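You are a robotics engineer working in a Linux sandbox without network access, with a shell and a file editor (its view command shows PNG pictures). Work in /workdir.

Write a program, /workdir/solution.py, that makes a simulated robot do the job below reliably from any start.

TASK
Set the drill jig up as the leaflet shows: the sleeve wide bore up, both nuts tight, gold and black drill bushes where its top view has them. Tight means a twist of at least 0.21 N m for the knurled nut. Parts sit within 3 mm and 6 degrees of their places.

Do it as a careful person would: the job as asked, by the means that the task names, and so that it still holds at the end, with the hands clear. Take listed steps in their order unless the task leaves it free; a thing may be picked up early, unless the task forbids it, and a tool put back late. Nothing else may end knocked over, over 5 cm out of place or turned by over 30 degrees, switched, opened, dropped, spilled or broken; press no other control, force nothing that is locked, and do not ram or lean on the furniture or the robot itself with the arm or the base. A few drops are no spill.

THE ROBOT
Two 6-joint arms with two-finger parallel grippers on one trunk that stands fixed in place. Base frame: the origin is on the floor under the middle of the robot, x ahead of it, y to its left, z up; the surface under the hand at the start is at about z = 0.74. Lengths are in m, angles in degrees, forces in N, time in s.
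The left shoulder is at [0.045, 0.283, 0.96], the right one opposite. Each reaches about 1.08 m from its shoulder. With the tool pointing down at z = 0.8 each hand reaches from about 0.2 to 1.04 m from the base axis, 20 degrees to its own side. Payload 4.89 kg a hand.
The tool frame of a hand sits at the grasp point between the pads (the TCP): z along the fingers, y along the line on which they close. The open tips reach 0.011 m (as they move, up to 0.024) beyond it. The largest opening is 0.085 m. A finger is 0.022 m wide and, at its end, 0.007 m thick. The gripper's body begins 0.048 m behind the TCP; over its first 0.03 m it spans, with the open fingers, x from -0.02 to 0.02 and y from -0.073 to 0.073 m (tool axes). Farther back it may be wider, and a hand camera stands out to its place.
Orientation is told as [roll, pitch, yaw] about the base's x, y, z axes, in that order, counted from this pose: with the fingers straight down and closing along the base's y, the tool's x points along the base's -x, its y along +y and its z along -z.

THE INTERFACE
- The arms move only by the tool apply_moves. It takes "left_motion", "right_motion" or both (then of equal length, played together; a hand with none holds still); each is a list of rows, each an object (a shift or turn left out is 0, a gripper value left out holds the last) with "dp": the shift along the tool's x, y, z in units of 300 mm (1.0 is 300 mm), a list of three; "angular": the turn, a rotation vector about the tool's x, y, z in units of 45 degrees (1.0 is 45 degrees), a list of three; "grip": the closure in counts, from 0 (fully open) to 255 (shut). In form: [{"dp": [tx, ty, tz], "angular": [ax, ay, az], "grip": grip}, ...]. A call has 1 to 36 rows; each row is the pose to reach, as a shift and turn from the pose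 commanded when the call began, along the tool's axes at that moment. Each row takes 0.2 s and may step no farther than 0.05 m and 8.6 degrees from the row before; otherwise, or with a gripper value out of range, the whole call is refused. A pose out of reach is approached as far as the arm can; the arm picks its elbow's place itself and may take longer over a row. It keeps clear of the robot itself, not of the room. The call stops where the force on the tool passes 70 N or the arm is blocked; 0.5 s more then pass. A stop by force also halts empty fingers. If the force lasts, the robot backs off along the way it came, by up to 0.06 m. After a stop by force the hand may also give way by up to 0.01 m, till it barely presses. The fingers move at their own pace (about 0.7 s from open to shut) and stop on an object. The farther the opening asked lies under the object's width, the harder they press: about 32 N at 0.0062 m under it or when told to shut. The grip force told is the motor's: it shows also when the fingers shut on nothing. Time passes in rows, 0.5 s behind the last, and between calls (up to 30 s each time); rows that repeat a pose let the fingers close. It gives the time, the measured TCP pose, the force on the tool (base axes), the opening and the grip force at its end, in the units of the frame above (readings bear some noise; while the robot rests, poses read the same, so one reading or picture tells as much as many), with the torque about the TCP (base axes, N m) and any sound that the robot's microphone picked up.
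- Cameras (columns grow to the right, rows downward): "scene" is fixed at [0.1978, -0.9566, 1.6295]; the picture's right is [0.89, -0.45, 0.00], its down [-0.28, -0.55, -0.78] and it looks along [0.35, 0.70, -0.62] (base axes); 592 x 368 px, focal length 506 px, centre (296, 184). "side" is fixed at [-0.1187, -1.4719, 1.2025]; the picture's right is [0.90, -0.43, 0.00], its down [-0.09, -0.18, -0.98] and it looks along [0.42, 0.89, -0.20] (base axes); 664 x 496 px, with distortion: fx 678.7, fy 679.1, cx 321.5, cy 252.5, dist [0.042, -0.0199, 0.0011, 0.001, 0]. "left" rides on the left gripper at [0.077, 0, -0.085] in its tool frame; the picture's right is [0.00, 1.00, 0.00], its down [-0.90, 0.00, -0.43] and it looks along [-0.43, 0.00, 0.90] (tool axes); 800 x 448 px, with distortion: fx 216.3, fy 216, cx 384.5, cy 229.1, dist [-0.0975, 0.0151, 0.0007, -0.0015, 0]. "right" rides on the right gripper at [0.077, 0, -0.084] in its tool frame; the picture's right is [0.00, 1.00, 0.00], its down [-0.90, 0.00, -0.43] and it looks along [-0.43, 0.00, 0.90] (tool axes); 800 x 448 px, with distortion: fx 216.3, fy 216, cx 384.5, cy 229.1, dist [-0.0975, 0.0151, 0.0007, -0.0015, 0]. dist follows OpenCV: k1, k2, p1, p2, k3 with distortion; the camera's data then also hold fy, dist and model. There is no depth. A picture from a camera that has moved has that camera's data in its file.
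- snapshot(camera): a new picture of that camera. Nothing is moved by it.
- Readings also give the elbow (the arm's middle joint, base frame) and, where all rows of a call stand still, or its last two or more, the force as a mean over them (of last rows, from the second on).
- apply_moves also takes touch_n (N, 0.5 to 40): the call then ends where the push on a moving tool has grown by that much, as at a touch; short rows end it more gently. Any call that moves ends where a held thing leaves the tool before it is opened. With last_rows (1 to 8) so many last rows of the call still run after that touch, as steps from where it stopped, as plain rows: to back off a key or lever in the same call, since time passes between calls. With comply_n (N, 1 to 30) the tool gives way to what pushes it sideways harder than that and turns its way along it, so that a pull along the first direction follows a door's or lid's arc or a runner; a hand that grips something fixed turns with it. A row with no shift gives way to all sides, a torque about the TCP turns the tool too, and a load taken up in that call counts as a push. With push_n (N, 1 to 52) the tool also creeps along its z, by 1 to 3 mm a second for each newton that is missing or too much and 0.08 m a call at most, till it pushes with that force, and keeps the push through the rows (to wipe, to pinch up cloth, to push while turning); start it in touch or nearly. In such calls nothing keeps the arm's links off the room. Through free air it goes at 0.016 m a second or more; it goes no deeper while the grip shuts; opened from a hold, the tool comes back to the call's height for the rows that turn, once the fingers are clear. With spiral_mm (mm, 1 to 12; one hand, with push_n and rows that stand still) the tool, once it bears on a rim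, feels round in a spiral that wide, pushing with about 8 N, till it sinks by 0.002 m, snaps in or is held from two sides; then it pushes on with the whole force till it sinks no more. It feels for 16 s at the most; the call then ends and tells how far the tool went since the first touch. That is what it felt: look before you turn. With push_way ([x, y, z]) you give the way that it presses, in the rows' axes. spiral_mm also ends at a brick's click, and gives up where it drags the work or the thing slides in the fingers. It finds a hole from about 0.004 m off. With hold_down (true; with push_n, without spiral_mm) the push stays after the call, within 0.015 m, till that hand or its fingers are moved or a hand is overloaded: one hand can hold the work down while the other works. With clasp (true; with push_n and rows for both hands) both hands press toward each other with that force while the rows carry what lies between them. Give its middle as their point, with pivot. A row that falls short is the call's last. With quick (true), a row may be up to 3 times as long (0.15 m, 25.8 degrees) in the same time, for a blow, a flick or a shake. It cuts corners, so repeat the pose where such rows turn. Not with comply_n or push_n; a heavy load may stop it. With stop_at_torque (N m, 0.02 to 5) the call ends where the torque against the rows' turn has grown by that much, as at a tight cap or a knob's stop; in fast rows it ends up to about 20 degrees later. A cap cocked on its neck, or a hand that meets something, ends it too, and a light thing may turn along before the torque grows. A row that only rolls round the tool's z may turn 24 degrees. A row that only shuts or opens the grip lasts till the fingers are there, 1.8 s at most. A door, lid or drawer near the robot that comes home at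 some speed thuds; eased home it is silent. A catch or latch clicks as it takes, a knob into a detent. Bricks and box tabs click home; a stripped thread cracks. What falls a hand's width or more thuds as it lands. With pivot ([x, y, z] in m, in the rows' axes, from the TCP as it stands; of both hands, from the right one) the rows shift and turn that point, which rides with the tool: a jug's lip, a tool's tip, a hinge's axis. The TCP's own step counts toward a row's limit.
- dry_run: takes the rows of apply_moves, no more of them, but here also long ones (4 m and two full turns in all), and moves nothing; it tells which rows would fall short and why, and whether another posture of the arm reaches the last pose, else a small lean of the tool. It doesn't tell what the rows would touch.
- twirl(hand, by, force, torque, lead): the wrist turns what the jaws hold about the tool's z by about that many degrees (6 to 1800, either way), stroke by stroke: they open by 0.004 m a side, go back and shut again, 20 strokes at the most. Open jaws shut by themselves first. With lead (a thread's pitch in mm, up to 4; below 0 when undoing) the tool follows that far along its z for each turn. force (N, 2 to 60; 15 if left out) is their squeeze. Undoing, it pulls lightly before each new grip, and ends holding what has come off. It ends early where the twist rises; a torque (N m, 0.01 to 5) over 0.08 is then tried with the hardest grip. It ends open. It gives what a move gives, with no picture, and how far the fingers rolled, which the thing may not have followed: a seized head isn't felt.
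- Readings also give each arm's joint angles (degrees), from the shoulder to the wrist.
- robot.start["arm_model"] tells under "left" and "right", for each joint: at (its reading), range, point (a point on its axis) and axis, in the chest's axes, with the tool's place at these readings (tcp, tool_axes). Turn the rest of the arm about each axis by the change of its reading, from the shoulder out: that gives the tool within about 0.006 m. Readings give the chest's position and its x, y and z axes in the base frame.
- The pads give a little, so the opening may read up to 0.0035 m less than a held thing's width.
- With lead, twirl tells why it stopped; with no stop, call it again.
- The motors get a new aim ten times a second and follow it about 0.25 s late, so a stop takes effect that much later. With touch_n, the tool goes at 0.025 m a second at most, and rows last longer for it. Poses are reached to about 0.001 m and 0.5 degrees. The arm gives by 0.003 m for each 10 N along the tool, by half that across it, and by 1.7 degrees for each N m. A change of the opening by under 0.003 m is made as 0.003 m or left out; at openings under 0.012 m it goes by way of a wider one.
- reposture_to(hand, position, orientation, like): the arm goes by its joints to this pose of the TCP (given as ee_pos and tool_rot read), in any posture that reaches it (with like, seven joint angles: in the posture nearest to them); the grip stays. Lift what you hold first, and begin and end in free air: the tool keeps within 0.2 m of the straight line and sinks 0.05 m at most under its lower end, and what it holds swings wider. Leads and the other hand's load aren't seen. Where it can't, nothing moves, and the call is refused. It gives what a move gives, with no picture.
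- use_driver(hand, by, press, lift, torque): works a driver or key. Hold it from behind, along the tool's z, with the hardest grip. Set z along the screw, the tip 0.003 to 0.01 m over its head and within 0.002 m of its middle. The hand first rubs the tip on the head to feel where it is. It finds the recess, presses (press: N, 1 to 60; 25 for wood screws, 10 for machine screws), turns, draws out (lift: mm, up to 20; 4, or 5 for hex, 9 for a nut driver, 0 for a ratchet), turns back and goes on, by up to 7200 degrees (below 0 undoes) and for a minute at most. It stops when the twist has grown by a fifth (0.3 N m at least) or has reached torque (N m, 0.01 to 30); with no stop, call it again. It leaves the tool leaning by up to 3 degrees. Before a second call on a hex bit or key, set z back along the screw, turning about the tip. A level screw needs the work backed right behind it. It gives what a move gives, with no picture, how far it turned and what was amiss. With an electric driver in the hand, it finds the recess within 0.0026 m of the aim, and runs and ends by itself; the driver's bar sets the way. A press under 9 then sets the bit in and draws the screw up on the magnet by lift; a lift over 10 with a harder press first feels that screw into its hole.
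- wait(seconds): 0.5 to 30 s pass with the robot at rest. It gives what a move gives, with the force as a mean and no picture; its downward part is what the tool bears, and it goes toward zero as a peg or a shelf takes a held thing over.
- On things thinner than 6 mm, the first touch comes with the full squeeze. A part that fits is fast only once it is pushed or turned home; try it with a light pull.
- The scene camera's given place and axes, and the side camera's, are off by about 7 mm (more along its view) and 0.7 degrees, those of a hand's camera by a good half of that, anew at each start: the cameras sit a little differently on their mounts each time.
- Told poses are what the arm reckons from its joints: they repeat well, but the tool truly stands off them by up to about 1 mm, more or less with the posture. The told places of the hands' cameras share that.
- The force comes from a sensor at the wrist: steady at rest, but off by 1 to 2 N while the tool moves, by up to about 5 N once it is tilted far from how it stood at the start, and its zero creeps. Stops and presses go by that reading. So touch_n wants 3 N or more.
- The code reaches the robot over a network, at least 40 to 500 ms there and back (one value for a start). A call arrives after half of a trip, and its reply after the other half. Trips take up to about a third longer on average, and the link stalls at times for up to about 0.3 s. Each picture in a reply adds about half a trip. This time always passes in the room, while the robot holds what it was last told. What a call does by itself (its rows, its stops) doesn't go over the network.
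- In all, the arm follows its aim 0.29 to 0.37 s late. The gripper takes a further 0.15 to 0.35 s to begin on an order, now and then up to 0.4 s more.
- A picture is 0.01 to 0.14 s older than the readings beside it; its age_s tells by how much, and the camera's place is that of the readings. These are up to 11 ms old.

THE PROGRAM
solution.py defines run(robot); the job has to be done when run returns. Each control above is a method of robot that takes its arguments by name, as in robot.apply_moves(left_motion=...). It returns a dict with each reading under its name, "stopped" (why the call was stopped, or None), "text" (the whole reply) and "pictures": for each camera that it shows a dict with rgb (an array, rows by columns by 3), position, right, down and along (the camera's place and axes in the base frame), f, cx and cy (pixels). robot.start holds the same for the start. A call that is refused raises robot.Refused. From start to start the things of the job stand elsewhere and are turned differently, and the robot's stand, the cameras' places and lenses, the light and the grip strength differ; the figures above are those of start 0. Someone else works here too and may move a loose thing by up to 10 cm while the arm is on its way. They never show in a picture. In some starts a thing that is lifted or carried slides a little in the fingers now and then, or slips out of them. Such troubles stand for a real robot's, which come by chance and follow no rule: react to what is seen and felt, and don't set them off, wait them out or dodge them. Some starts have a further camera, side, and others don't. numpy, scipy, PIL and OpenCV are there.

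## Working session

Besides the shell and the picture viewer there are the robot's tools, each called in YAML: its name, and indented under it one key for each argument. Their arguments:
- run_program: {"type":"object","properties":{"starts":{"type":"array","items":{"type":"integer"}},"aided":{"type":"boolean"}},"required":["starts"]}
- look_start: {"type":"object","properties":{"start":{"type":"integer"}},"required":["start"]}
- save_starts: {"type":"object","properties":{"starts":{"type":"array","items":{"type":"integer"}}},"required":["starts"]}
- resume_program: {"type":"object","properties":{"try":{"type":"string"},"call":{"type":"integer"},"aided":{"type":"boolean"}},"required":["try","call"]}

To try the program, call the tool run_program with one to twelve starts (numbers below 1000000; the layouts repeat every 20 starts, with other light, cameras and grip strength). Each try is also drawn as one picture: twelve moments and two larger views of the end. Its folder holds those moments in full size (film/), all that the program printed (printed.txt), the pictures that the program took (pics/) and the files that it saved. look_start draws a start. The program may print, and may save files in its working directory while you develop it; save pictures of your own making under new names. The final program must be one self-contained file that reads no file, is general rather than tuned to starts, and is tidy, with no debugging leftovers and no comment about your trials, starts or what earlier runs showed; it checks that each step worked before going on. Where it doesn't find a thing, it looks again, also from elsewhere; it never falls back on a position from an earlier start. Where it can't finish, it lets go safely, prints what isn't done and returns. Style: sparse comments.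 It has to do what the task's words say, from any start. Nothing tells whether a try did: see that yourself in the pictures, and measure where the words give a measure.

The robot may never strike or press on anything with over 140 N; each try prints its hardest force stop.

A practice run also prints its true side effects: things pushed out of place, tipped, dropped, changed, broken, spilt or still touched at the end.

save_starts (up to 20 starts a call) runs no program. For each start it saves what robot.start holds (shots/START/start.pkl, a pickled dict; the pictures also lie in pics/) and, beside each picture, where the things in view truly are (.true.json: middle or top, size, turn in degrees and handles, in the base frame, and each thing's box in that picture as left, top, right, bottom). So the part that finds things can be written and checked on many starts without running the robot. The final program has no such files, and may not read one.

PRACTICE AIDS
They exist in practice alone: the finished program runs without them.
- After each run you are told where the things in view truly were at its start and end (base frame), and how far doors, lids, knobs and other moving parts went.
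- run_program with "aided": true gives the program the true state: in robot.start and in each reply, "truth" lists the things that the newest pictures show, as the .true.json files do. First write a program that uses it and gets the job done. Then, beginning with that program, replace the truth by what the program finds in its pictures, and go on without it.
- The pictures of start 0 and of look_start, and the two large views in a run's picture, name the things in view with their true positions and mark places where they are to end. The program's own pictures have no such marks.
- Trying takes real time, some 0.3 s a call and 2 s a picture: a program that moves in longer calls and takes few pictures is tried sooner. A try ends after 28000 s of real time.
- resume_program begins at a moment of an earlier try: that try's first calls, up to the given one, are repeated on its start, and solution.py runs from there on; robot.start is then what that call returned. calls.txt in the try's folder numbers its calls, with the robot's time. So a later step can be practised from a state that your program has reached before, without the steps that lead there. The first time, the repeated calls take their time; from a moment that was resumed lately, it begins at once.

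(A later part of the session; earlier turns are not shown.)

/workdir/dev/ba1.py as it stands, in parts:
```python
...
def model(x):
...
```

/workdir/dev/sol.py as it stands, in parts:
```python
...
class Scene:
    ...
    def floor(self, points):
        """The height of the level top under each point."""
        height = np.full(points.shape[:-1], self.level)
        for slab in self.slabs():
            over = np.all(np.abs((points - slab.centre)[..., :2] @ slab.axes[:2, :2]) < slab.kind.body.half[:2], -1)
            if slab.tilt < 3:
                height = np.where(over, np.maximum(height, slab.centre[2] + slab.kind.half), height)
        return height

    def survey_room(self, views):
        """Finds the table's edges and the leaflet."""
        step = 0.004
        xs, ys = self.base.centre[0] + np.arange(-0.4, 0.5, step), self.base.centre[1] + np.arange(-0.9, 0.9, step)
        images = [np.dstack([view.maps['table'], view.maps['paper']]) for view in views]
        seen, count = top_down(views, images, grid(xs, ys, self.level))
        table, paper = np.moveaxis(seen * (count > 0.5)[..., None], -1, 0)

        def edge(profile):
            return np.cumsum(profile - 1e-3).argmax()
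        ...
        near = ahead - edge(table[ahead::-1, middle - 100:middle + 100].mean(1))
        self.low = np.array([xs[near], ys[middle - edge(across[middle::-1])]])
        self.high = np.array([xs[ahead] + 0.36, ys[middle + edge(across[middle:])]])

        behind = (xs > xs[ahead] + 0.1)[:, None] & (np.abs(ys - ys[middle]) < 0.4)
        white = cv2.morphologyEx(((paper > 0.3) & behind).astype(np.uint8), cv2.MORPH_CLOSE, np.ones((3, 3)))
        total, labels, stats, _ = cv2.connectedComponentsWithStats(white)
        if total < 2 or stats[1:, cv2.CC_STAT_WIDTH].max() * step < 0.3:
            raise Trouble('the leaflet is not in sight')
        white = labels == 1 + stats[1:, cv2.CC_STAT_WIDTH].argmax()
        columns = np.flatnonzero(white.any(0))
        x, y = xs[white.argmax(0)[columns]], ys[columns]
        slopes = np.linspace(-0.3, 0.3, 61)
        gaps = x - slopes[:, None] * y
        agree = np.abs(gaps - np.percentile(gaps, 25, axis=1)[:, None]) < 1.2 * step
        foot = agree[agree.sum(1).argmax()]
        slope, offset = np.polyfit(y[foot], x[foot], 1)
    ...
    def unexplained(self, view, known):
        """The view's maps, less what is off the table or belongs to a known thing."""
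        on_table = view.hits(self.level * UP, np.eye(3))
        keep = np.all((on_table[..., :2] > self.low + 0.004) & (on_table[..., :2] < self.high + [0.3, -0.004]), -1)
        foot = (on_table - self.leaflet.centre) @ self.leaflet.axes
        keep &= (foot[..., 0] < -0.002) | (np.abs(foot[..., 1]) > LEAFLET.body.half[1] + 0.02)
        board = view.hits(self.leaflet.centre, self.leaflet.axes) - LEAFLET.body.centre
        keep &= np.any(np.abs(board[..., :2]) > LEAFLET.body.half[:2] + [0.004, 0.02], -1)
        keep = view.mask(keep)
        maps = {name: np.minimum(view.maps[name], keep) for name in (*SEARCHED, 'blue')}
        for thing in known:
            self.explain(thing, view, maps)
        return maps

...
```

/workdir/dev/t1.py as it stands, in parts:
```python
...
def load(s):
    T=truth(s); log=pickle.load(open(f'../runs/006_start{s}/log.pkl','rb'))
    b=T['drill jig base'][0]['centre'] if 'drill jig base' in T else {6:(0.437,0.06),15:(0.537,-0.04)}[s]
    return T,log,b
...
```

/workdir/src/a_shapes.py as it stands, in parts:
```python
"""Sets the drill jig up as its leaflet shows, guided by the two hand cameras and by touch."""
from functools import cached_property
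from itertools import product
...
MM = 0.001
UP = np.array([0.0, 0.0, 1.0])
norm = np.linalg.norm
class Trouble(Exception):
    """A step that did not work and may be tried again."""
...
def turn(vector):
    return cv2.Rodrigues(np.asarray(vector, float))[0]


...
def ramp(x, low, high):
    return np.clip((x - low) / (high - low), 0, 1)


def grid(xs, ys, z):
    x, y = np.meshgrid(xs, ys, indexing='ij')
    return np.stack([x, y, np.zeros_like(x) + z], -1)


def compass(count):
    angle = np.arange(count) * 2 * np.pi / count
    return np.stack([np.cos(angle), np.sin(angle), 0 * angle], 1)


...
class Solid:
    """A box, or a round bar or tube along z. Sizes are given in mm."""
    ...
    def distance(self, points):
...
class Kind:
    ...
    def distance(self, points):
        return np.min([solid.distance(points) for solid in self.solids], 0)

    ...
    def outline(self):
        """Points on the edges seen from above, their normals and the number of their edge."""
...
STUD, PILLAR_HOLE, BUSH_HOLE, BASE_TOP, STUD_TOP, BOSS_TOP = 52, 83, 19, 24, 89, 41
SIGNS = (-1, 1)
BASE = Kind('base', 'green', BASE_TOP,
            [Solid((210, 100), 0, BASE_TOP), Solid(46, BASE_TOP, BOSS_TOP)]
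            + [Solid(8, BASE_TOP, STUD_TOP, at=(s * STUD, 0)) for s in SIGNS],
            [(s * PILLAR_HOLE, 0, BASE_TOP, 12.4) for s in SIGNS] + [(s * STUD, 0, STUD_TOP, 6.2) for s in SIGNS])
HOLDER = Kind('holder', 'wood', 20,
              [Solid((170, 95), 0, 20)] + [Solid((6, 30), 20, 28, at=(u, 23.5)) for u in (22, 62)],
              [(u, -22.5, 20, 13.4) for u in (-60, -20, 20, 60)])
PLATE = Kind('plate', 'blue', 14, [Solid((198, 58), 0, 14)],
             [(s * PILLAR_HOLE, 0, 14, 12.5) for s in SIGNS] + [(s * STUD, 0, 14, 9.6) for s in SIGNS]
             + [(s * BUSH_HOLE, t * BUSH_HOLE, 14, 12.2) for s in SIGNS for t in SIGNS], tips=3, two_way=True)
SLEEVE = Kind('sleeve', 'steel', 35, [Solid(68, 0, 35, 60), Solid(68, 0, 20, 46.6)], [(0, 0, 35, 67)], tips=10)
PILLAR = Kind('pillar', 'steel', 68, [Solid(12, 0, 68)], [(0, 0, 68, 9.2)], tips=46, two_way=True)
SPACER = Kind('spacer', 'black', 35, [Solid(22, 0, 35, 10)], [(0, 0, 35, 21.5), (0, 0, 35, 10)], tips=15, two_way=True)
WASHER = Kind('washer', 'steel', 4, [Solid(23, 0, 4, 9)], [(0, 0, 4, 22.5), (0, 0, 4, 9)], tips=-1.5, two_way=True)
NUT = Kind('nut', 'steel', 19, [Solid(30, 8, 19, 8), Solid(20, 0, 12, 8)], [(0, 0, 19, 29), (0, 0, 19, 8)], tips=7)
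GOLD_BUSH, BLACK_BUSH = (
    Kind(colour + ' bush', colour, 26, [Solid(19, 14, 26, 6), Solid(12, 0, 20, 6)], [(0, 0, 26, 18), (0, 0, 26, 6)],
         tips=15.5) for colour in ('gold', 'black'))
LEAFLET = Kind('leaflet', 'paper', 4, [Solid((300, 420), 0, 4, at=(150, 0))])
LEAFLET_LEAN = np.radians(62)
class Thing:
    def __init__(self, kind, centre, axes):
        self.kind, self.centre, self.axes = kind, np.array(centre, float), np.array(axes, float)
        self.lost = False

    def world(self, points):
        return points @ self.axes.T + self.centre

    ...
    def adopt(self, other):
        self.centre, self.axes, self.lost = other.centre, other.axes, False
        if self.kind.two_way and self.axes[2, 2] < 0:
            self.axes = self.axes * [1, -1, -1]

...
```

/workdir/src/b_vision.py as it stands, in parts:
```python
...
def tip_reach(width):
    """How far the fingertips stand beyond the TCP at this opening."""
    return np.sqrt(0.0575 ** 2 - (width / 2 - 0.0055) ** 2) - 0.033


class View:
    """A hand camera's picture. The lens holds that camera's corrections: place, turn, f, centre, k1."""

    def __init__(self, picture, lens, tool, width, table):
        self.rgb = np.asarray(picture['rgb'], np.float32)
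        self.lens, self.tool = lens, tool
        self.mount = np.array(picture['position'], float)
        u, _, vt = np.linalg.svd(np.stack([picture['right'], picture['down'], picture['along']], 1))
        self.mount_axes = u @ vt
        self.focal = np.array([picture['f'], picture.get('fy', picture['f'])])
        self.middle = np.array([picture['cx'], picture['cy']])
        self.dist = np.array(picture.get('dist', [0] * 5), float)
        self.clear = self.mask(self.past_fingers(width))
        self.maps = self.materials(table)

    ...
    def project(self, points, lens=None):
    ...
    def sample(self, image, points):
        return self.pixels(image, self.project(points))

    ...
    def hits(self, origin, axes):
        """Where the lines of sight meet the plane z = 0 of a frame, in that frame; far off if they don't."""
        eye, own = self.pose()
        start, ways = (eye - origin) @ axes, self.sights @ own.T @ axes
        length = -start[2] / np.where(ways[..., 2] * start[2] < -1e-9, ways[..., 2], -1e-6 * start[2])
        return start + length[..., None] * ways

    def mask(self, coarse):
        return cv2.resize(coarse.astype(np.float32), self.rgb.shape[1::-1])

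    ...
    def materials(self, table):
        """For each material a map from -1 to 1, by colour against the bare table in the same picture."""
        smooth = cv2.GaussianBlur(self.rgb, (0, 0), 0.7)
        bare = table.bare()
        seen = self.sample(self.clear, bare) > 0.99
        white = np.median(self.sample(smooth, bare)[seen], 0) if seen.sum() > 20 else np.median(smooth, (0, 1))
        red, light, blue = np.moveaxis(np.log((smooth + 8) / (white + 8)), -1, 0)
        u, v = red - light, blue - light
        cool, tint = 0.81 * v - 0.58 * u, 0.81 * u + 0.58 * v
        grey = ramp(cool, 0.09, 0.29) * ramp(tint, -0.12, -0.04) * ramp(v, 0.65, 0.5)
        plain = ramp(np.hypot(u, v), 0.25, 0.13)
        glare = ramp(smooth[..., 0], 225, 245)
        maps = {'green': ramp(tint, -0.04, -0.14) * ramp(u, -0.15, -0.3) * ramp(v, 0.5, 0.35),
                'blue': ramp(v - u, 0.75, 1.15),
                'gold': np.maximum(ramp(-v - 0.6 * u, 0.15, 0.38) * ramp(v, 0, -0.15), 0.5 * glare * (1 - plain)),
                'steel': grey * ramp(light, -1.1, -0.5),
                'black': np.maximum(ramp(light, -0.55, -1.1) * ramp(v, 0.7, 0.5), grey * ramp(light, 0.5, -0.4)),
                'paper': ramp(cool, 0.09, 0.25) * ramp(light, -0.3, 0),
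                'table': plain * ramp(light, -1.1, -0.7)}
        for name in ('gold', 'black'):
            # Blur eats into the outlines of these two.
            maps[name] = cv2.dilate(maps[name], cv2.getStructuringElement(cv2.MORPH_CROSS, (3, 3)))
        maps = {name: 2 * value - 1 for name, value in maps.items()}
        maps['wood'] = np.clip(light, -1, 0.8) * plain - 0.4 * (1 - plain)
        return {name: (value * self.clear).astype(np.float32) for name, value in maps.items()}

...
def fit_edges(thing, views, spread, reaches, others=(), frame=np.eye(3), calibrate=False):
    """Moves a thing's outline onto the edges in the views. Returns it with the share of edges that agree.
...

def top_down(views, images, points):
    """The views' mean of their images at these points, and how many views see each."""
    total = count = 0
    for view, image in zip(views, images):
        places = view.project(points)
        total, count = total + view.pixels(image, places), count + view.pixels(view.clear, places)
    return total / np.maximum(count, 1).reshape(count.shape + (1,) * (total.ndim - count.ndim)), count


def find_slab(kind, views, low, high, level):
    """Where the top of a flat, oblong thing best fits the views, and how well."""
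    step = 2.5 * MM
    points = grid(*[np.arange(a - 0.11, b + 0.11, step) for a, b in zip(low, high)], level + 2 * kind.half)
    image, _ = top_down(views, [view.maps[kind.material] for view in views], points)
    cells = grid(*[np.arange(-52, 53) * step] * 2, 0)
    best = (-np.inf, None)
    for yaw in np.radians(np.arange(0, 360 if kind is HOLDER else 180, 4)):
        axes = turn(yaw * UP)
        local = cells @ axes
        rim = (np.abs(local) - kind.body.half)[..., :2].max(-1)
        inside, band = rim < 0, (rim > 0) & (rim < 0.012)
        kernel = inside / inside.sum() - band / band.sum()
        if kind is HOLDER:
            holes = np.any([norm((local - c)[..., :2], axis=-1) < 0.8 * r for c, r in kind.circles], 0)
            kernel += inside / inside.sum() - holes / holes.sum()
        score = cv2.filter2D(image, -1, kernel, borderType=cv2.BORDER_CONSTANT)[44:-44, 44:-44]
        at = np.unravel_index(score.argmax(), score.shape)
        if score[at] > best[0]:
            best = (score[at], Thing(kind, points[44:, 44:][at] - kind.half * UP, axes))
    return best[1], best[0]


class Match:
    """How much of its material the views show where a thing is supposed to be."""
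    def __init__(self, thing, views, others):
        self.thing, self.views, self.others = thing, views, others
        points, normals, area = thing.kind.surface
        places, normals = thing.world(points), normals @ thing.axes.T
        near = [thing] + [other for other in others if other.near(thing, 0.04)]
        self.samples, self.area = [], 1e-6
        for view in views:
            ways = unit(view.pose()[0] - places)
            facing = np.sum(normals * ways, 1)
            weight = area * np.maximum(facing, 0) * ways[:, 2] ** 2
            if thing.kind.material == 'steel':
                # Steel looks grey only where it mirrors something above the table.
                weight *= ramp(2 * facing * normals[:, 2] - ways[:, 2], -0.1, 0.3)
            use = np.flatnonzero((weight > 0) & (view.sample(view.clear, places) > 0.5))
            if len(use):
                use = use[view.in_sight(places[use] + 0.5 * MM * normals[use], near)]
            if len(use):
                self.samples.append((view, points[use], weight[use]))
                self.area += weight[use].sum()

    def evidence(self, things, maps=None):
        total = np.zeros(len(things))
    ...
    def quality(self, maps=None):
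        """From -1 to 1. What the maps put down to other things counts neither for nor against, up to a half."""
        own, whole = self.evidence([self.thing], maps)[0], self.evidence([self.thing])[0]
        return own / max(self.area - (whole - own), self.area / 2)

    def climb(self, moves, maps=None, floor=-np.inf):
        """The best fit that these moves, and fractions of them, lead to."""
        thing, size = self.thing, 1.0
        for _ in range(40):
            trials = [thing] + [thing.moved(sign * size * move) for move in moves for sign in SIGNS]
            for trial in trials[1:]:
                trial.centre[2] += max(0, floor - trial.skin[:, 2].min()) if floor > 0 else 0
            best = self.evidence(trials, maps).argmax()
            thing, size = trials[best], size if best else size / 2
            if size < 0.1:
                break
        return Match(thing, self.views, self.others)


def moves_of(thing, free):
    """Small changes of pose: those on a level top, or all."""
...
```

```bash
cd /workdir/src && python3 - <<'E'
s=open('b_vision.py').read()
s=s.replace('''class View:
    """A hand camera's picture. The lens holds that camera's corrections: place, turn, f, centre, k1."""

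    def __init__(self, picture, lens, tool, width, table):
        self.rgb = np.asarray(picture['rgb'], np.float32)
        self.lens, self.tool = lens, tool
''','''class Camera:
    """What is learnt about a hand's camera."""

    def __init__(self):
        self.lens = np.zeros(10)  # corrections to its place, turn, focal length, centre and k1
        self.casts = []  # the table's colour in each of its pictures


class View:
    def __init__(self, picture, camera, tool, width, table):
        self.rgb = np.asarray(picture['rgb'], np.float32)
        self.camera, self.lens, self.tool = camera, camera.lens, tool
''')
s=s.replace('''        red, light, blue = np.moveaxis(np.log((smooth + 8) / (white + 8)), -1, 0)
''','''        white = np.log(white + 8)
        self.camera.casts.append(white - white[1])
        red, light, blue = np.moveaxis(np.log(smooth + 8) - white[1] - np.mean(self.camera.casts, 0), -1, 0)
''')
s=s.replace("ramp(tint, -0.12, -0.04)","ramp(tint, -0.15, -0.07)").replace("ramp(tint, -0.04, -0.14)","ramp(tint, -0.05, -0.15)")
s=s.replace('''def find_slab(kind, views, low, high, level):''','''def find_slab(kind, views, images, low, high, level):''')
s=s.replace("top_down(views, [view.maps[kind.material] for view in views], points)","top_down(views, images, points)")
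s=s.replace('''        self.samples, self.area = [], 1e-6
''','''        self.samples, self.area, self.looks = [], 1e-6, 0.0
''')
s=s.replace('''                self.area += weight[use].sum()
''','''                self.area += weight[use].sum()
                self.looks += weight[use].sum() / weight.sum()
''')
s=s.replace('''            for trial in trials[1:]:
                trial.centre[2] += max(0, floor - trial.skin[:, 2].min()) if floor > 0 else 0
''','''            for trial in trials[1:] if floor else ():
                trial.centre[2] += max(0, floor - trial.skin[:, 2].min())
''').replace("maps=None, floor=-np.inf","maps=None, floor=None")
open('b_vision.py','w').write(s)
s=open('a_shapes.py').read()
s=s.replace("        self.lost = False\n","        self.lost, self.quality = False, 0.0\n")
open('a_shapes.py','w').write(s)
E
cat > c_scene.py <<'E'

# ---------------------------------------------------------------- the table and what is on it

GROUPS = ([SLEEVE], [SPACER, GOLD_BUSH, BLACK_BUSH], [NUT, PILLAR, WASHER])
SEARCHED = ('steel', 'black', 'gold')
ON_TOP = np.array([0.005, 0.005, 0, 0, 0, 0.1])
IN_SPACE = np.array([0.005, 0.005, 0.005, 0.15, 0.15, 0.15])


class Scene:
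    def __init__(self):
        self.level = 0.74
        self.low, self.high = np.array([0.4, -0.45]), np.array([0.7, 0.45])
        self.base = self.holder = self.leaflet = None
        self.loose, self.fitted, self.strays = [], [], []

    def bare(self):
        return grid(np.linspace(self.low[0] + 0.03, self.low[0] + 0.38, 20),
                    np.linspace(self.low[1] + 0.03, self.high[1] - 0.03, 50), self.level)

    def things(self, but=None):
        everything = [self.base, self.holder, self.leaflet, *self.loose, *self.fitted, *self.strays]
        return [thing for thing in everything if thing and not thing.lost and thing is not but]

    def floor(self, points):
        """The height of the level top under each point."""
        height = np.full(points.shape[:-1], self.level)
        for slab in self.things():
            if slab.kind in (BASE, HOLDER, PLATE) and slab.tilt < 3:
                local = (points - slab.centre)[..., :2] @ slab.axes[:2, :2]
                over = np.all(np.abs(local) < slab.kind.body.half[:2], -1)
                height = np.where(over, np.maximum(height, slab.centre[2] + slab.kind.half), height)
        return height

    def walls(self, points):
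        """How far the points are from the table top and from whatever stands round the table."""
        x, y, z = points.T
        return np.array([z - self.level, self.high[1] - y, y - self.low[1] + 0.15, self.high[0] + 0.1 - x])

    def survey_room(self, views):
        """Finds the table's edges and the leaflet."""
        step = 0.004
        xs = self.base.centre[0] + np.arange(-0.4, 0.5, step)
        ys = self.base.centre[1] + np.arange(-0.9, 0.9, step)
        images = [np.dstack([view.maps['table'], view.maps['paper']]) for view in views]
        table, paper = np.moveaxis(top_down(views, images, grid(xs, ys, self.level))[0], -1, 0)

        def edge(profile):
            return np.cumsum(profile - 1e-3).argmax()

        ahead, middle = np.searchsorted(xs, self.base.centre[0]), len(ys) // 2
        across = table[ahead - 40:ahead + 30].mean(0)
        near = ahead - edge(table[ahead::-1, middle - 100:middle + 100].mean(1))
        self.low = np.array([xs[near], ys[middle - edge(across[middle::-1])]])
        self.high = np.array([xs[ahead] + 0.36, ys[middle + edge(across[middle:])]])

        behind = (xs > xs[ahead] + 0.1)[:, None] & (np.abs(ys - ys[middle]) < 0.45)
        white = cv2.morphologyEx(((paper > 0.3) & behind).astype(np.uint8), cv2.MORPH_CLOSE, np.ones((3, 3)))
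        white = white.any(0) * white.argmax(0)
        x, y = xs[white[white > 0]], ys[white > 0]
        lines = [(np.abs(x - slope * (y - ys[middle]) - offset) < 1.2 * step)
                 for slope in np.linspace(-0.3, 0.3, 41) for offset in xs[ahead + 30:ahead + 80]]
        foot = max(lines, key=np.sum)
        if foot.sum() * step < 0.3:
            raise Trouble('the leaflet is not in sight')
        slope, offset = np.polyfit(y[foot], x[foot], 1)
        centre = ys[np.argmax([np.sum(0.215 > np.abs(y[foot] - at)) - abs(at - np.median(y[foot])) for at in ys])]
        self.leaflet = Thing(LEAFLET, [slope * centre + offset, centre, self.level],
                             turn(-np.arctan(slope) * UP) @ turn([0, -LEAFLET_LEAN, 0]))

    def top_view(self, views):
        """Finds the plate in the leaflet's view from above: its middle on the board and its scale."""
        board = grid(np.arange(0, 0.3, MM), np.arange(-0.21, 0.21, MM), 0)
        blue, _ = top_down(views, [view.maps['blue'] for view in views], self.leaflet.world(board))
        shapes = []
        for contour in cv2.findContours((blue > -0.3).astype(np.uint8), cv2.RETR_EXTERNAL, cv2.CHAIN_APPROX_NONE)[0]:
            (column, row), sides, _ = cv2.minAreaRect(contour)
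            long, short = max(sides), min(sides)
            if short > 20 and 2.8 < long / short < 4.1 and cv2.boundingRect(contour)[3] < 1.3 * short:
                fill = cv2.contourArea(cv2.convexHull(contour)) / (long * short)
                shapes.append((fill, board[round(row), round(column)], long * MM / (2 * PLATE.body.half[0])))
        if not shapes:
            raise Trouble("the leaflet's top view is not in sight")
        return max(shapes, key=lambda shape: shape[0])[1:]

    def read_bushes(self, view):
        """The bush for each hole, by the signs of the hole's place ahead and to the left."""
        middle, scale = self.top_view([view])
        warmth = {}
        for signs in product(SIGNS, SIGNS):
            head = middle + scale * (np.r_[signs, 0] * BUSH_HOLE * MM + compass(16) * 6.5 * MM)
            red, _, blue = np.median(view.sample(view.rgb, self.leaflet.world(head)), 0)
            warmth[signs] = (red - blue) / (red + blue + 10)
        order = sorted(warmth, key=warmth.get)
        if warmth[order[2]] - warmth[order[1]] < 0.15:
            raise Trouble("the bushes in the leaflet's top view are not clear")
        return dict(zip(order, (BLACK_BUSH, BLACK_BUSH, GOLD_BUSH, GOLD_BUSH)))

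    def unexplained(self, view, known):
        """The view's maps, less what is off the table or belongs to a known thing."""
        on_table = view.hits(self.level * UP, np.eye(3))
        keep = np.all((on_table[..., :2] > self.low + 0.004) & (on_table[..., :2] < self.high + [0.05, -0.004]), -1)
        foot = (on_table - self.leaflet.centre) @ self.leaflet.axes
        keep &= (foot[..., 0] < -0.002) | (np.abs(foot[..., 1]) > LEAFLET.body.half[1] + 0.025)
        board = view.hits(self.leaflet.centre, self.leaflet.axes) - LEAFLET.body.centre
        keep &= np.any(np.abs(board[..., :2]) > LEAFLET.body.half[:2] + [0.004, 0.025], -1)
        keep = view.mask(keep)
        maps = {name: np.minimum(view.maps[name], keep) for name in (*SEARCHED, 'blue', 'wood')}
        for thing in known:
            self.explain(thing, view, maps)
        return maps

    @staticmethod
    def explain(thing, view, maps):
        cover = np.zeros(view.clear.shape, np.uint8)
        for solid in thing.kind.solids:
            for wall in solid.walls():
                hull = cv2.convexHull(np.round(view.project(thing.world(wall))).astype(np.int32))
                cv2.fillConvexPoly(cover, hull, 1)
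        cover = cv2.dilate(cover, np.ones((3, 3))) > 0
        for name in {'black', thing.kind.material, 'black' if thing.kind is HOLDER else 'steel'} & set(SEARCHED):
            maps[name] = np.where(cover, np.minimum(maps[name], 0), maps[name])

    def holder_places(self):
        if self.holder.lost:
            return []
        holes = product((-0.06, -0.02, 0.02, 0.06), (-0.0225, 0.0225))
        places = [(PILLAR, u, v, 0.029) for u, v in holes if min(u, v) < 0]
        places += [(WASHER, u, 0.0235, 0.020) for u in (0.022, 0.062)]
        return [Thing(kind, self.holder.world(np.array(place)), np.eye(3)) for kind, *place in places]

    def track(self, slab, views, low, high):
        """Follows the holder or the plate, if the views show its place."""
        others = [thing for thing in self.things(slab) if thing.kind in (BASE, SLEEVE)]
        if not slab.lost:
            if sum(view.sample(view.clear, slab.world(slab.kind.outline[0])).mean() for view in views) < 1.2:
                return
            fit, share = fit_edges(slab, views, ON_TOP, (4, 2, 1.5), others)
            if share > 0.6 and slab.tilt < 1:
                return slab.adopt(fit)
        maps = {view: self.unexplained(view, ()) for view in views}
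        images = [maps[view][slab.kind.material] for view in views]
        for rise in (0, 0.02, 0.05, 0.08) if slab.kind is PLATE else (0,):
            guess, score = find_slab(slab.kind, views, images, low - 0.03, high + 0.03, self.level + rise)
            if score < 0.5:
                continue
            fit, share = fit_edges(guess, views, ON_TOP, (4, 2, 1.5), others)
            if slab.kind is PLATE and (rise or share < 0.75):
                match = Match(guess, views, others)
                for _ in range(2):
                    match = match.climb(moves_of(match.thing, True), maps, self.level)
                leaning, better = fit_edges(match.thing, views, IN_SPACE, (5, 3, 2, 1.5), others)
                if rise or better > share + 0.1:
                    fit, share = leaning, better
            if share > 0.55:
                return slab.adopt(fit)
        slab.lost = True

    def update(self, views, low, high, places=()):
        """Brings what is known of the loose things between these corners up to date."""
        low, high = np.maximum(low, self.low), np.minimum(high, self.high)
        for slab in (self.holder, *self.loose):
            if slab.kind in (HOLDER, PLATE):
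                self.track(slab, views, low, high)

        def within(thing):
            return np.all((thing.centre[:2] > low) & (thing.centre[:2] < high))

        self.strays = [thing for thing in self.strays if not within(thing)]
        parts = [part for part in self.loose if part.kind is not PLATE and (part.lost or within(part))]
        known = [thing for thing in self.things(self.leaflet) if thing not in parts]
        places = [place for place in (*places, *self.holder_places(), *parts) if within(place) and not place.lost]
        found = Scan(self, views, known).run(low, high, places)
        for part in list(parts):
            same = [f for f in found if f.kind is part.kind and norm(f.centre - part.centre) < 0.012]
            if same and not part.lost:
                part.adopt(same[0])
                found.remove(same[0])
                parts.remove(part)
            elif not part.lost and Match(part, views, known).looks > 1.2:
                part.lost = True
        pairs = [(np.nan_to_num(norm((f.centre - part.centre)[:2])), part, f) for part in parts for f in found
                 if part.lost and f.kind is part.kind]
        for way, part, f in sorted(pairs, key=lambda pair: pair[0] - 0.5 * pair[2].quality):
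            if part.lost and f in found and way < 0.4:
                part.adopt(f)
                found.remove(f)
        self.strays += [f for f in found if f.quality > 0.7 and f.kind is not PILLAR]


class Scan:
    """One search for the small parts, in whichever way they stand or lie."""
    STEP, RISE, PAD = 2.5 * MM, 4 * MM, 16

    def __init__(self, scene, views, known):
        self.scene, self.views, self.known, self.found = scene, views, known, []
        self.maps = {view: scene.unexplained(view, known) for view in views}

    def run(self, low, high, places):
        margin = self.PAD * self.STEP
        points = grid(*[np.arange(a - margin, b + margin, self.STEP) for a, b in zip(low, high)], 0)
        points[..., 2] = self.scene.floor(points)
        images = [np.dstack([self.maps[view][name] for name in SEARCHED]) for view in self.views]
        layers = [top_down(self.views, images, points + height * UP) for height in np.arange(0, 0.073, self.RISE)]
        volume = np.array([np.moveaxis(mean * (count > 1.5)[..., None], -1, 0) for mean, count in layers])
        points = points[self.PAD:-self.PAD, self.PAD:-self.PAD]
        for kinds in GROUPS:
            resting = [self.settle(seed) for kind in kinds for seed in self.seeds(kind, volume, points)
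                       if self.has_room(seed, 0.006)]
            held = []
            for place in places:
                if place.kind in kinds and not self.has_room(place, MM):
                    match = Match(place, self.views, self.known).climb(np.eye(6)[:2] * MM, self.maps)
                    held += [match] if norm(match.thing.centre - place.centre) < 0.005 else []
                elif place.kind in kinds:
                    resting.append(self.settle(place))
            self.accept(resting, held, 0.45)
            poor = [m for m in resting if m.quality(self.maps) > 0]
            leaning = [(m, m.climb(moves_of(m.thing, True), self.maps, self.scene.level)) for m in poor]
            self.accept([free for m, free in leaning if free.quality(self.maps) > m.quality(self.maps) + 0.2], [], 0.45)
            self.accept(poor, held, 0.25)
        return self.found

    def seeds(self, kind, volume, points):
        surface, normals, _ = kind.surface
        rows, columns = points.shape[:2]
        for rests in kind.rests():
            scores = []
            for axes, height in rests:
                top = (surface @ axes.T)[normals @ axes[2] > 0.7][:60] + height * UP
                cells = np.round(top / [self.STEP, self.STEP, self.RISE]).astype(int) + [self.PAD, self.PAD, 0]
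                scores.append(np.mean([volume[k, SEARCHED.index(kind.material), i:i + rows, j:j + columns]
                                       for i, j, k in cells], 0))
            score, which = np.max(scores, 0), np.argmax(scores, 0)
            peaks = np.argwhere((score == maximum_filter(score, 9)) & (score > 0.05))
            for i, j in sorted(peaks, key=lambda at: -score[tuple(at)])[:10]:
                axes, height = rests[which[i, j]]
                yield Thing(kind, points[i, j] + height * UP, axes)

    def settle(self, thing):
        return Match(thing, self.views, self.known).climb(moves_of(thing, False), self.maps)

    def has_room(self, thing, overlap=0.003):
        skin = thing.skin
        return all(other.distance(skin).min() > -overlap for other in (*self.known, self.scene.leaflet)
                   if other.near(thing))

    def evidence(self, match):
        return match.evidence([match.thing], self.maps)[0]

    def reconsider(self, match):
        """Tries every part of that material, in every way it can rest, on the same spot."""
        thing = match.thing
        spot = np.r_[thing.centre[:2], self.scene.floor(thing.centre)]
        kinds = [kind for kinds in GROUPS if thing.kind in kinds for kind in kinds if kind.material == thing.kind.material]
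        rivals = [self.settle(Thing(kind, spot + height * UP, axes))
                  for kind in kinds for rests in kind.rests() for axes, height in rests[::2]]
        return max([match] + [m for m in rivals if m.looks > 1 and self.has_room(m.thing)], key=self.evidence)

    def accept(self, free, held, least):
        """Takes the matches that explain most first. The held ones sit in a hole or on a stud."""
        while good := [m for m in free + held if m.quality(self.maps) > least and m.looks > 1]:
            best = max(good, key=self.evidence)
            if best in held:
                held.remove(best)
            else:
                free.remove(best)
                if not self.has_room(best.thing):
                    continue
                if best.quality(self.maps) < 0.75:
                    best = self.reconsider(best)
            best.thing.quality = best.quality(self.maps)
            self.found.append(best.thing)
            self.known.append(best.thing)
            for view in self.views:
                self.scene.explain(best.thing, view, self.maps[view])

E
cat > d_arm.py <<'E'

# ---------------------------------------------------------------- the arms

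FINGERS_DOWN = np.diag([-1.0, 1.0, -1.0])
WIDE_OPEN = 0.085


def tool_axes(pose):
    return Rotation.from_euler('xyz', pose[3:], degrees=True).as_matrix() @ FINGERS_DOWN


def tool_pose(tcp, axes):
    return np.r_[tcp, Rotation.from_matrix(axes @ FINGERS_DOWN).as_euler('xyz', degrees=True)]


def shifted(pose, shift):
    return pose + np.r_[shift, 0, 0, 0]


def drawn_back(pose, length):
    return shifted(pose, -length * tool_axes(pose)[:, 2])


def closure(width):
    return int(np.clip(round((WIDE_OPEN - width) / 0.000333), 0, 255))


@cache
def hand_skin(width):
    """Points on the gripper and its camera, in the tool's axes."""
    gap, tip = width / 2 / MM, tip_reach(width) / MM
    widest = 62 + 0.28 * gap
    finger = [(22, gap, gap + 8, tip - 38, tip, 5), (28, gap, gap + 31, tip - 60, tip - 39, 9),
              (40, gap / 2 + 4, (gap + 31 + widest) / 2, tip - 78, tip - 60, 10)]
    boxes = [(Solid((wide, outer - inner), back, front, at=(0, side * (inner + outer) / 2)), step)
             for wide, inner, outer, back, front, step in finger for side in SIGNS]
    boxes += [(Solid((40, 2 * widest), -90, -52), 11), (Solid((80, 80), -215, -88), 20),
              (Solid((66, 60), -130, -79, at=(69, 0)), 12), (Solid((30, 44), -130, -78, at=(-45, 0)), 12)]
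    return np.vstack([box.skin(step * MM) for box, step in boxes])


class Linkage:
    """The arm's joints, to tell what it reaches and where its links then are."""

    def __init__(self, model, start):
        chest, axes = np.array(start['chest position']), np.array(start['chest axes']).T
        self.at, self.range = np.radians(model['at']), np.radians(model['range'])
        self.points, self.axes = np.array(model['point']) @ axes.T + chest, np.array(model['axis']) @ axes.T
        self.tcp, self.tool = axes @ model['tcp'] + chest, axes @ np.array(model['tool_axes']).T

    def forward(self, joints):
        rotation, shift, points, axes = np.eye(3), np.zeros(3), [], []
        for point, axis, angle in zip(self.points, self.axes, joints - self.at):
            points.append(rotation @ point + shift)
            axes.append(rotation @ axis)
            rotation = turn(axes[-1] * angle) @ rotation
            shift = points[-1] - rotation @ point
        return np.array(points), np.array(axes), rotation @ self.tcp + shift, rotation @ self.tool

    def links(self, pose):
        """Points along the forearm and wrist with the tool at this pose; None if it is out of easy reach."""
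        joints, wanted = self.at.copy(), tool_axes(pose)
        for _ in range(40):
            points, axes, tcp, tool = self.forward(joints)
            error = np.r_[pose[:3] - tcp, 0.3 * cv2.Rodrigues(wanted @ tool.T)[0].ravel()]
            if norm(error) < 0.002:
                break
            jacobian = np.c_[np.cross(axes, tcp - points), 0.3 * axes].T
            change = jacobian.T @ np.linalg.solve(jacobian @ jacobian.T + 2e-4 * np.eye(6), error)
            joints += change / max(1, np.abs(change).max() / 0.3)
        else:
            return None
        slack = np.minimum(joints - self.range[:, 0], self.range[:, 1] - joints)[np.ptp(self.range, axis=1) > 0]
        if slack.min() < np.radians(8) or abs(np.sin(joints[5])) < 0.35:
            return None
        return np.vstack([np.linspace(a, b, 5) for a, b in zip(points[3:-1], points[4:])])


class Hand:
    def __init__(self, robot, side, scene):
        self.robot, self.side, self.scene = robot, side, scene
        self.outward = 1 if side == 'left' else -1
        self.linkage = Linkage(robot.start['arm_model'][side], robot.start)
        self.reading, self.camera = robot.start, Camera()
        self.part = self.hold = None  # the part in the fingers, and its place in the tool's axes
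        self.jig = None  # the jig's base as this arm reckons it
        self.parked = False

    def read(self, name):
        return np.array(self.reading[f'{self.side}_{name}'], float)

    @property
    def width(self):
        return round(float(self.read('width')), 3)

    @property
    def pose(self):
        pose = np.r_[self.read('ee_pos'), self.read('tool_rot')]
        change = self.read('joint angles') - np.degrees(self.linkage.at)
        yaw = self.robot.start[self.side + '_tool_rot'][2] + (change * self.linkage.axes[:, 2])[[0, -1]].sum()
        pose[5] += 360 * round((yaw - pose[5]) / 360)
        return pose

    def carried(self, pose):
        axes = tool_axes(pose)
        return Thing(self.hold.kind, pose[:3] + axes @ self.hold.centre, axes @ self.hold.axes)

    def rows(self, poses, grip=None):
        now = self.pose
        axes = tool_axes(now)
        return [{'dp': (axes.T @ (pose - now)[:3] / 0.3).tolist(),
                 'angular': (Rotation.from_matrix(axes.T @ tool_axes(pose)).as_rotvec(degrees=True) / 45).tolist(),
                 **({} if grip is None else {'grip': grip})} for pose in poses]

    def note(self, reply):
        """Takes in a reply. Raises Trouble if the part has left the fingers."""
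        self.reading, self.parked = reply, False
        if self.part and ('left the tool' in (reply['stopped'] or '') or self.width < self.part.kind.width - 0.005):
            part, self.part = self.part, None
            part.centre = self.carried(self.pose).centre
            raise Trouble(f'the {part.kind.name} slipped from the fingers')
        return reply['stopped']

    def move(self, *way, step=0.045, grip=None, **options):
        """Goes straight from pose to pose; step may be given for each. Returns why it stopped, if it did."""
        poses = [self.pose]
        for goal, length in zip(way, np.broadcast_to(step, len(way))):
            change = goal - poses[-1]
            count = int(np.ceil(max(norm(change[:3]) / length, norm(change[3:]) / 7.5, 1)))
            poses += list(np.linspace(poses[-1], goal, count + 1)[1:])
        poses = poses[1:]
        while poses:
            stop = self.note(self.robot.apply_moves(**{self.side + '_motion': self.rows(poses[:36], grip)}, **options))
            if stop:
                return stop
            poses = poses[36:]
            if poses and norm((poses[0] - self.pose)[:3]) > 0.049:
                return 'the arm fell short'
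        return None

    def go(self, *way, **options):
        """A move through free air."""
        stop = self.move(*way, **options)
        if stop or norm((self.pose - way[-1])[:3]) > 0.012:
            raise Trouble(f'the {self.side} arm did not get there: {stop or "out of reach"}')

    def settle(self, pose, tolerance=0.35 * MM):
        for _ in range(3):
            error = self.pose - pose
            if norm(error[:2]) < tolerance and abs(error[2]) < 2 * tolerance and np.abs(error[3:]).max() < 0.35:
                break
            self.go(pose, pose)

    def set_fingers(self, grip):
        self.move(self.pose, grip=grip)

    def look(self):
        picture = self.robot.snapshot(camera=self.side)['pictures'][self.side]
        pose = self.pose
        return View(picture, self.camera, (pose[:3], tool_axes(pose)), self.width, self.scene)

    def gaps(self, pose, width, things, load=None):
        """The hand's least distance from each solid nearby, from the table and from the walls."""
        points = hand_skin(round(width, 3)) @ tool_axes(pose).T + pose[:3]
        if load:
            points = np.vstack([points, load.skin[::3]])
        gaps = list(self.scene.walls(points).min(1))
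        for thing in things:
            near = points[norm(points - thing.centre, axis=1) < thing.kind.reach + 0.025]
            if len(near):
                local = thing.local(near)
                gaps += [solid.distance(local).min() for solid in thing.kind.solids]
        return np.array(gaps)

    def reaches(self, pose):
        links = self.linkage.links(pose)
        if links is None:
            return False
        return min(self.scene.walls(links).min(), *(thing.distance(links).min() for thing in self.scene.things())) > 0.075

    def can_follow(self, *way):
        """Asks the robot itself, which also knows its own body."""
        if not all(self.reaches(pose) for pose in way):
            return False
        over = shifted(way[0], 0.1 * UP)
        reply = self.robot.dry_run(**{self.side + '_motion': self.rows([(self.pose + over) / 2, over, *way])})
        return not any('fall short' in key for key in reply)

    def travel(self, goal, opening=None):
        """Goes to a pose over the top of everything in the way; with a part, no higher than it has to."""
        start, things = self.pose, self.scene.things()
        width = max(self.width, opening or 0)
        count = int(max(norm((goal - start)[:2]) / 0.025, norm((goal - start)[3:]) / 7.5)) + 2
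        way = np.linspace(start, goal, count)
        if self.part:
            way[1:-1, 2] = min(start[2], goal[2])
        for pose in way:
            for _ in range(60):
                gaps = self.gaps(pose, width, things, self.part and self.carried(pose))
                if gaps[0] > 0.045 and np.all(gaps[4:] > 0.016):
                    break
                pose[2] += 0.008
        need = maximum_filter(way[:, 2], 3)
        way[:, 2] = np.minimum(np.maximum.accumulate(need), np.maximum.accumulate(need[::-1])[::-1])
        if way[0, 2] > start[2] + 0.004 and start[2] < self.scene.level + 0.2:
            self.go(way[0], step=0.03)
        way = way[1:] if self.part else np.vstack([way[2:-1:2], way[-1]])
        self.go(*way, goal, goal, step=0.03 if self.part else 0.045, grip=None if opening is None else closure(opening))

    def aim(self, eye, yaw=0.0, pitch=0.0):
        """The pose that puts the camera at a place."""
        pose = np.r_[eye, 0, pitch, yaw]
        return shifted(pose, -tool_axes(pose) @ [0.077, 0, -0.085])

    def view_from(self, pose):
        """A picture from this pose, or from a little higher; None if there is no room."""
        for _ in range(4):
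            if self.gaps(pose, WIDE_OPEN, self.scene.things()).min() > 0.014:
                if not self.reaches(pose):
                    return None
                self.travel(pose, WIDE_OPEN)
                return self.look()
            pose = shifted(pose, 0.02 * UP)
        return None

    def park(self):
        if not self.parked:
            self.travel(np.array([0.36, self.outward * 0.33, 1.34, 0, 0, 0]), WIDE_OPEN)
            self.parked = True

E
sed -i 's/from functools import cached_property/from functools import cache, cached_property/' a_shapes.py
```

```text
(no output)
```

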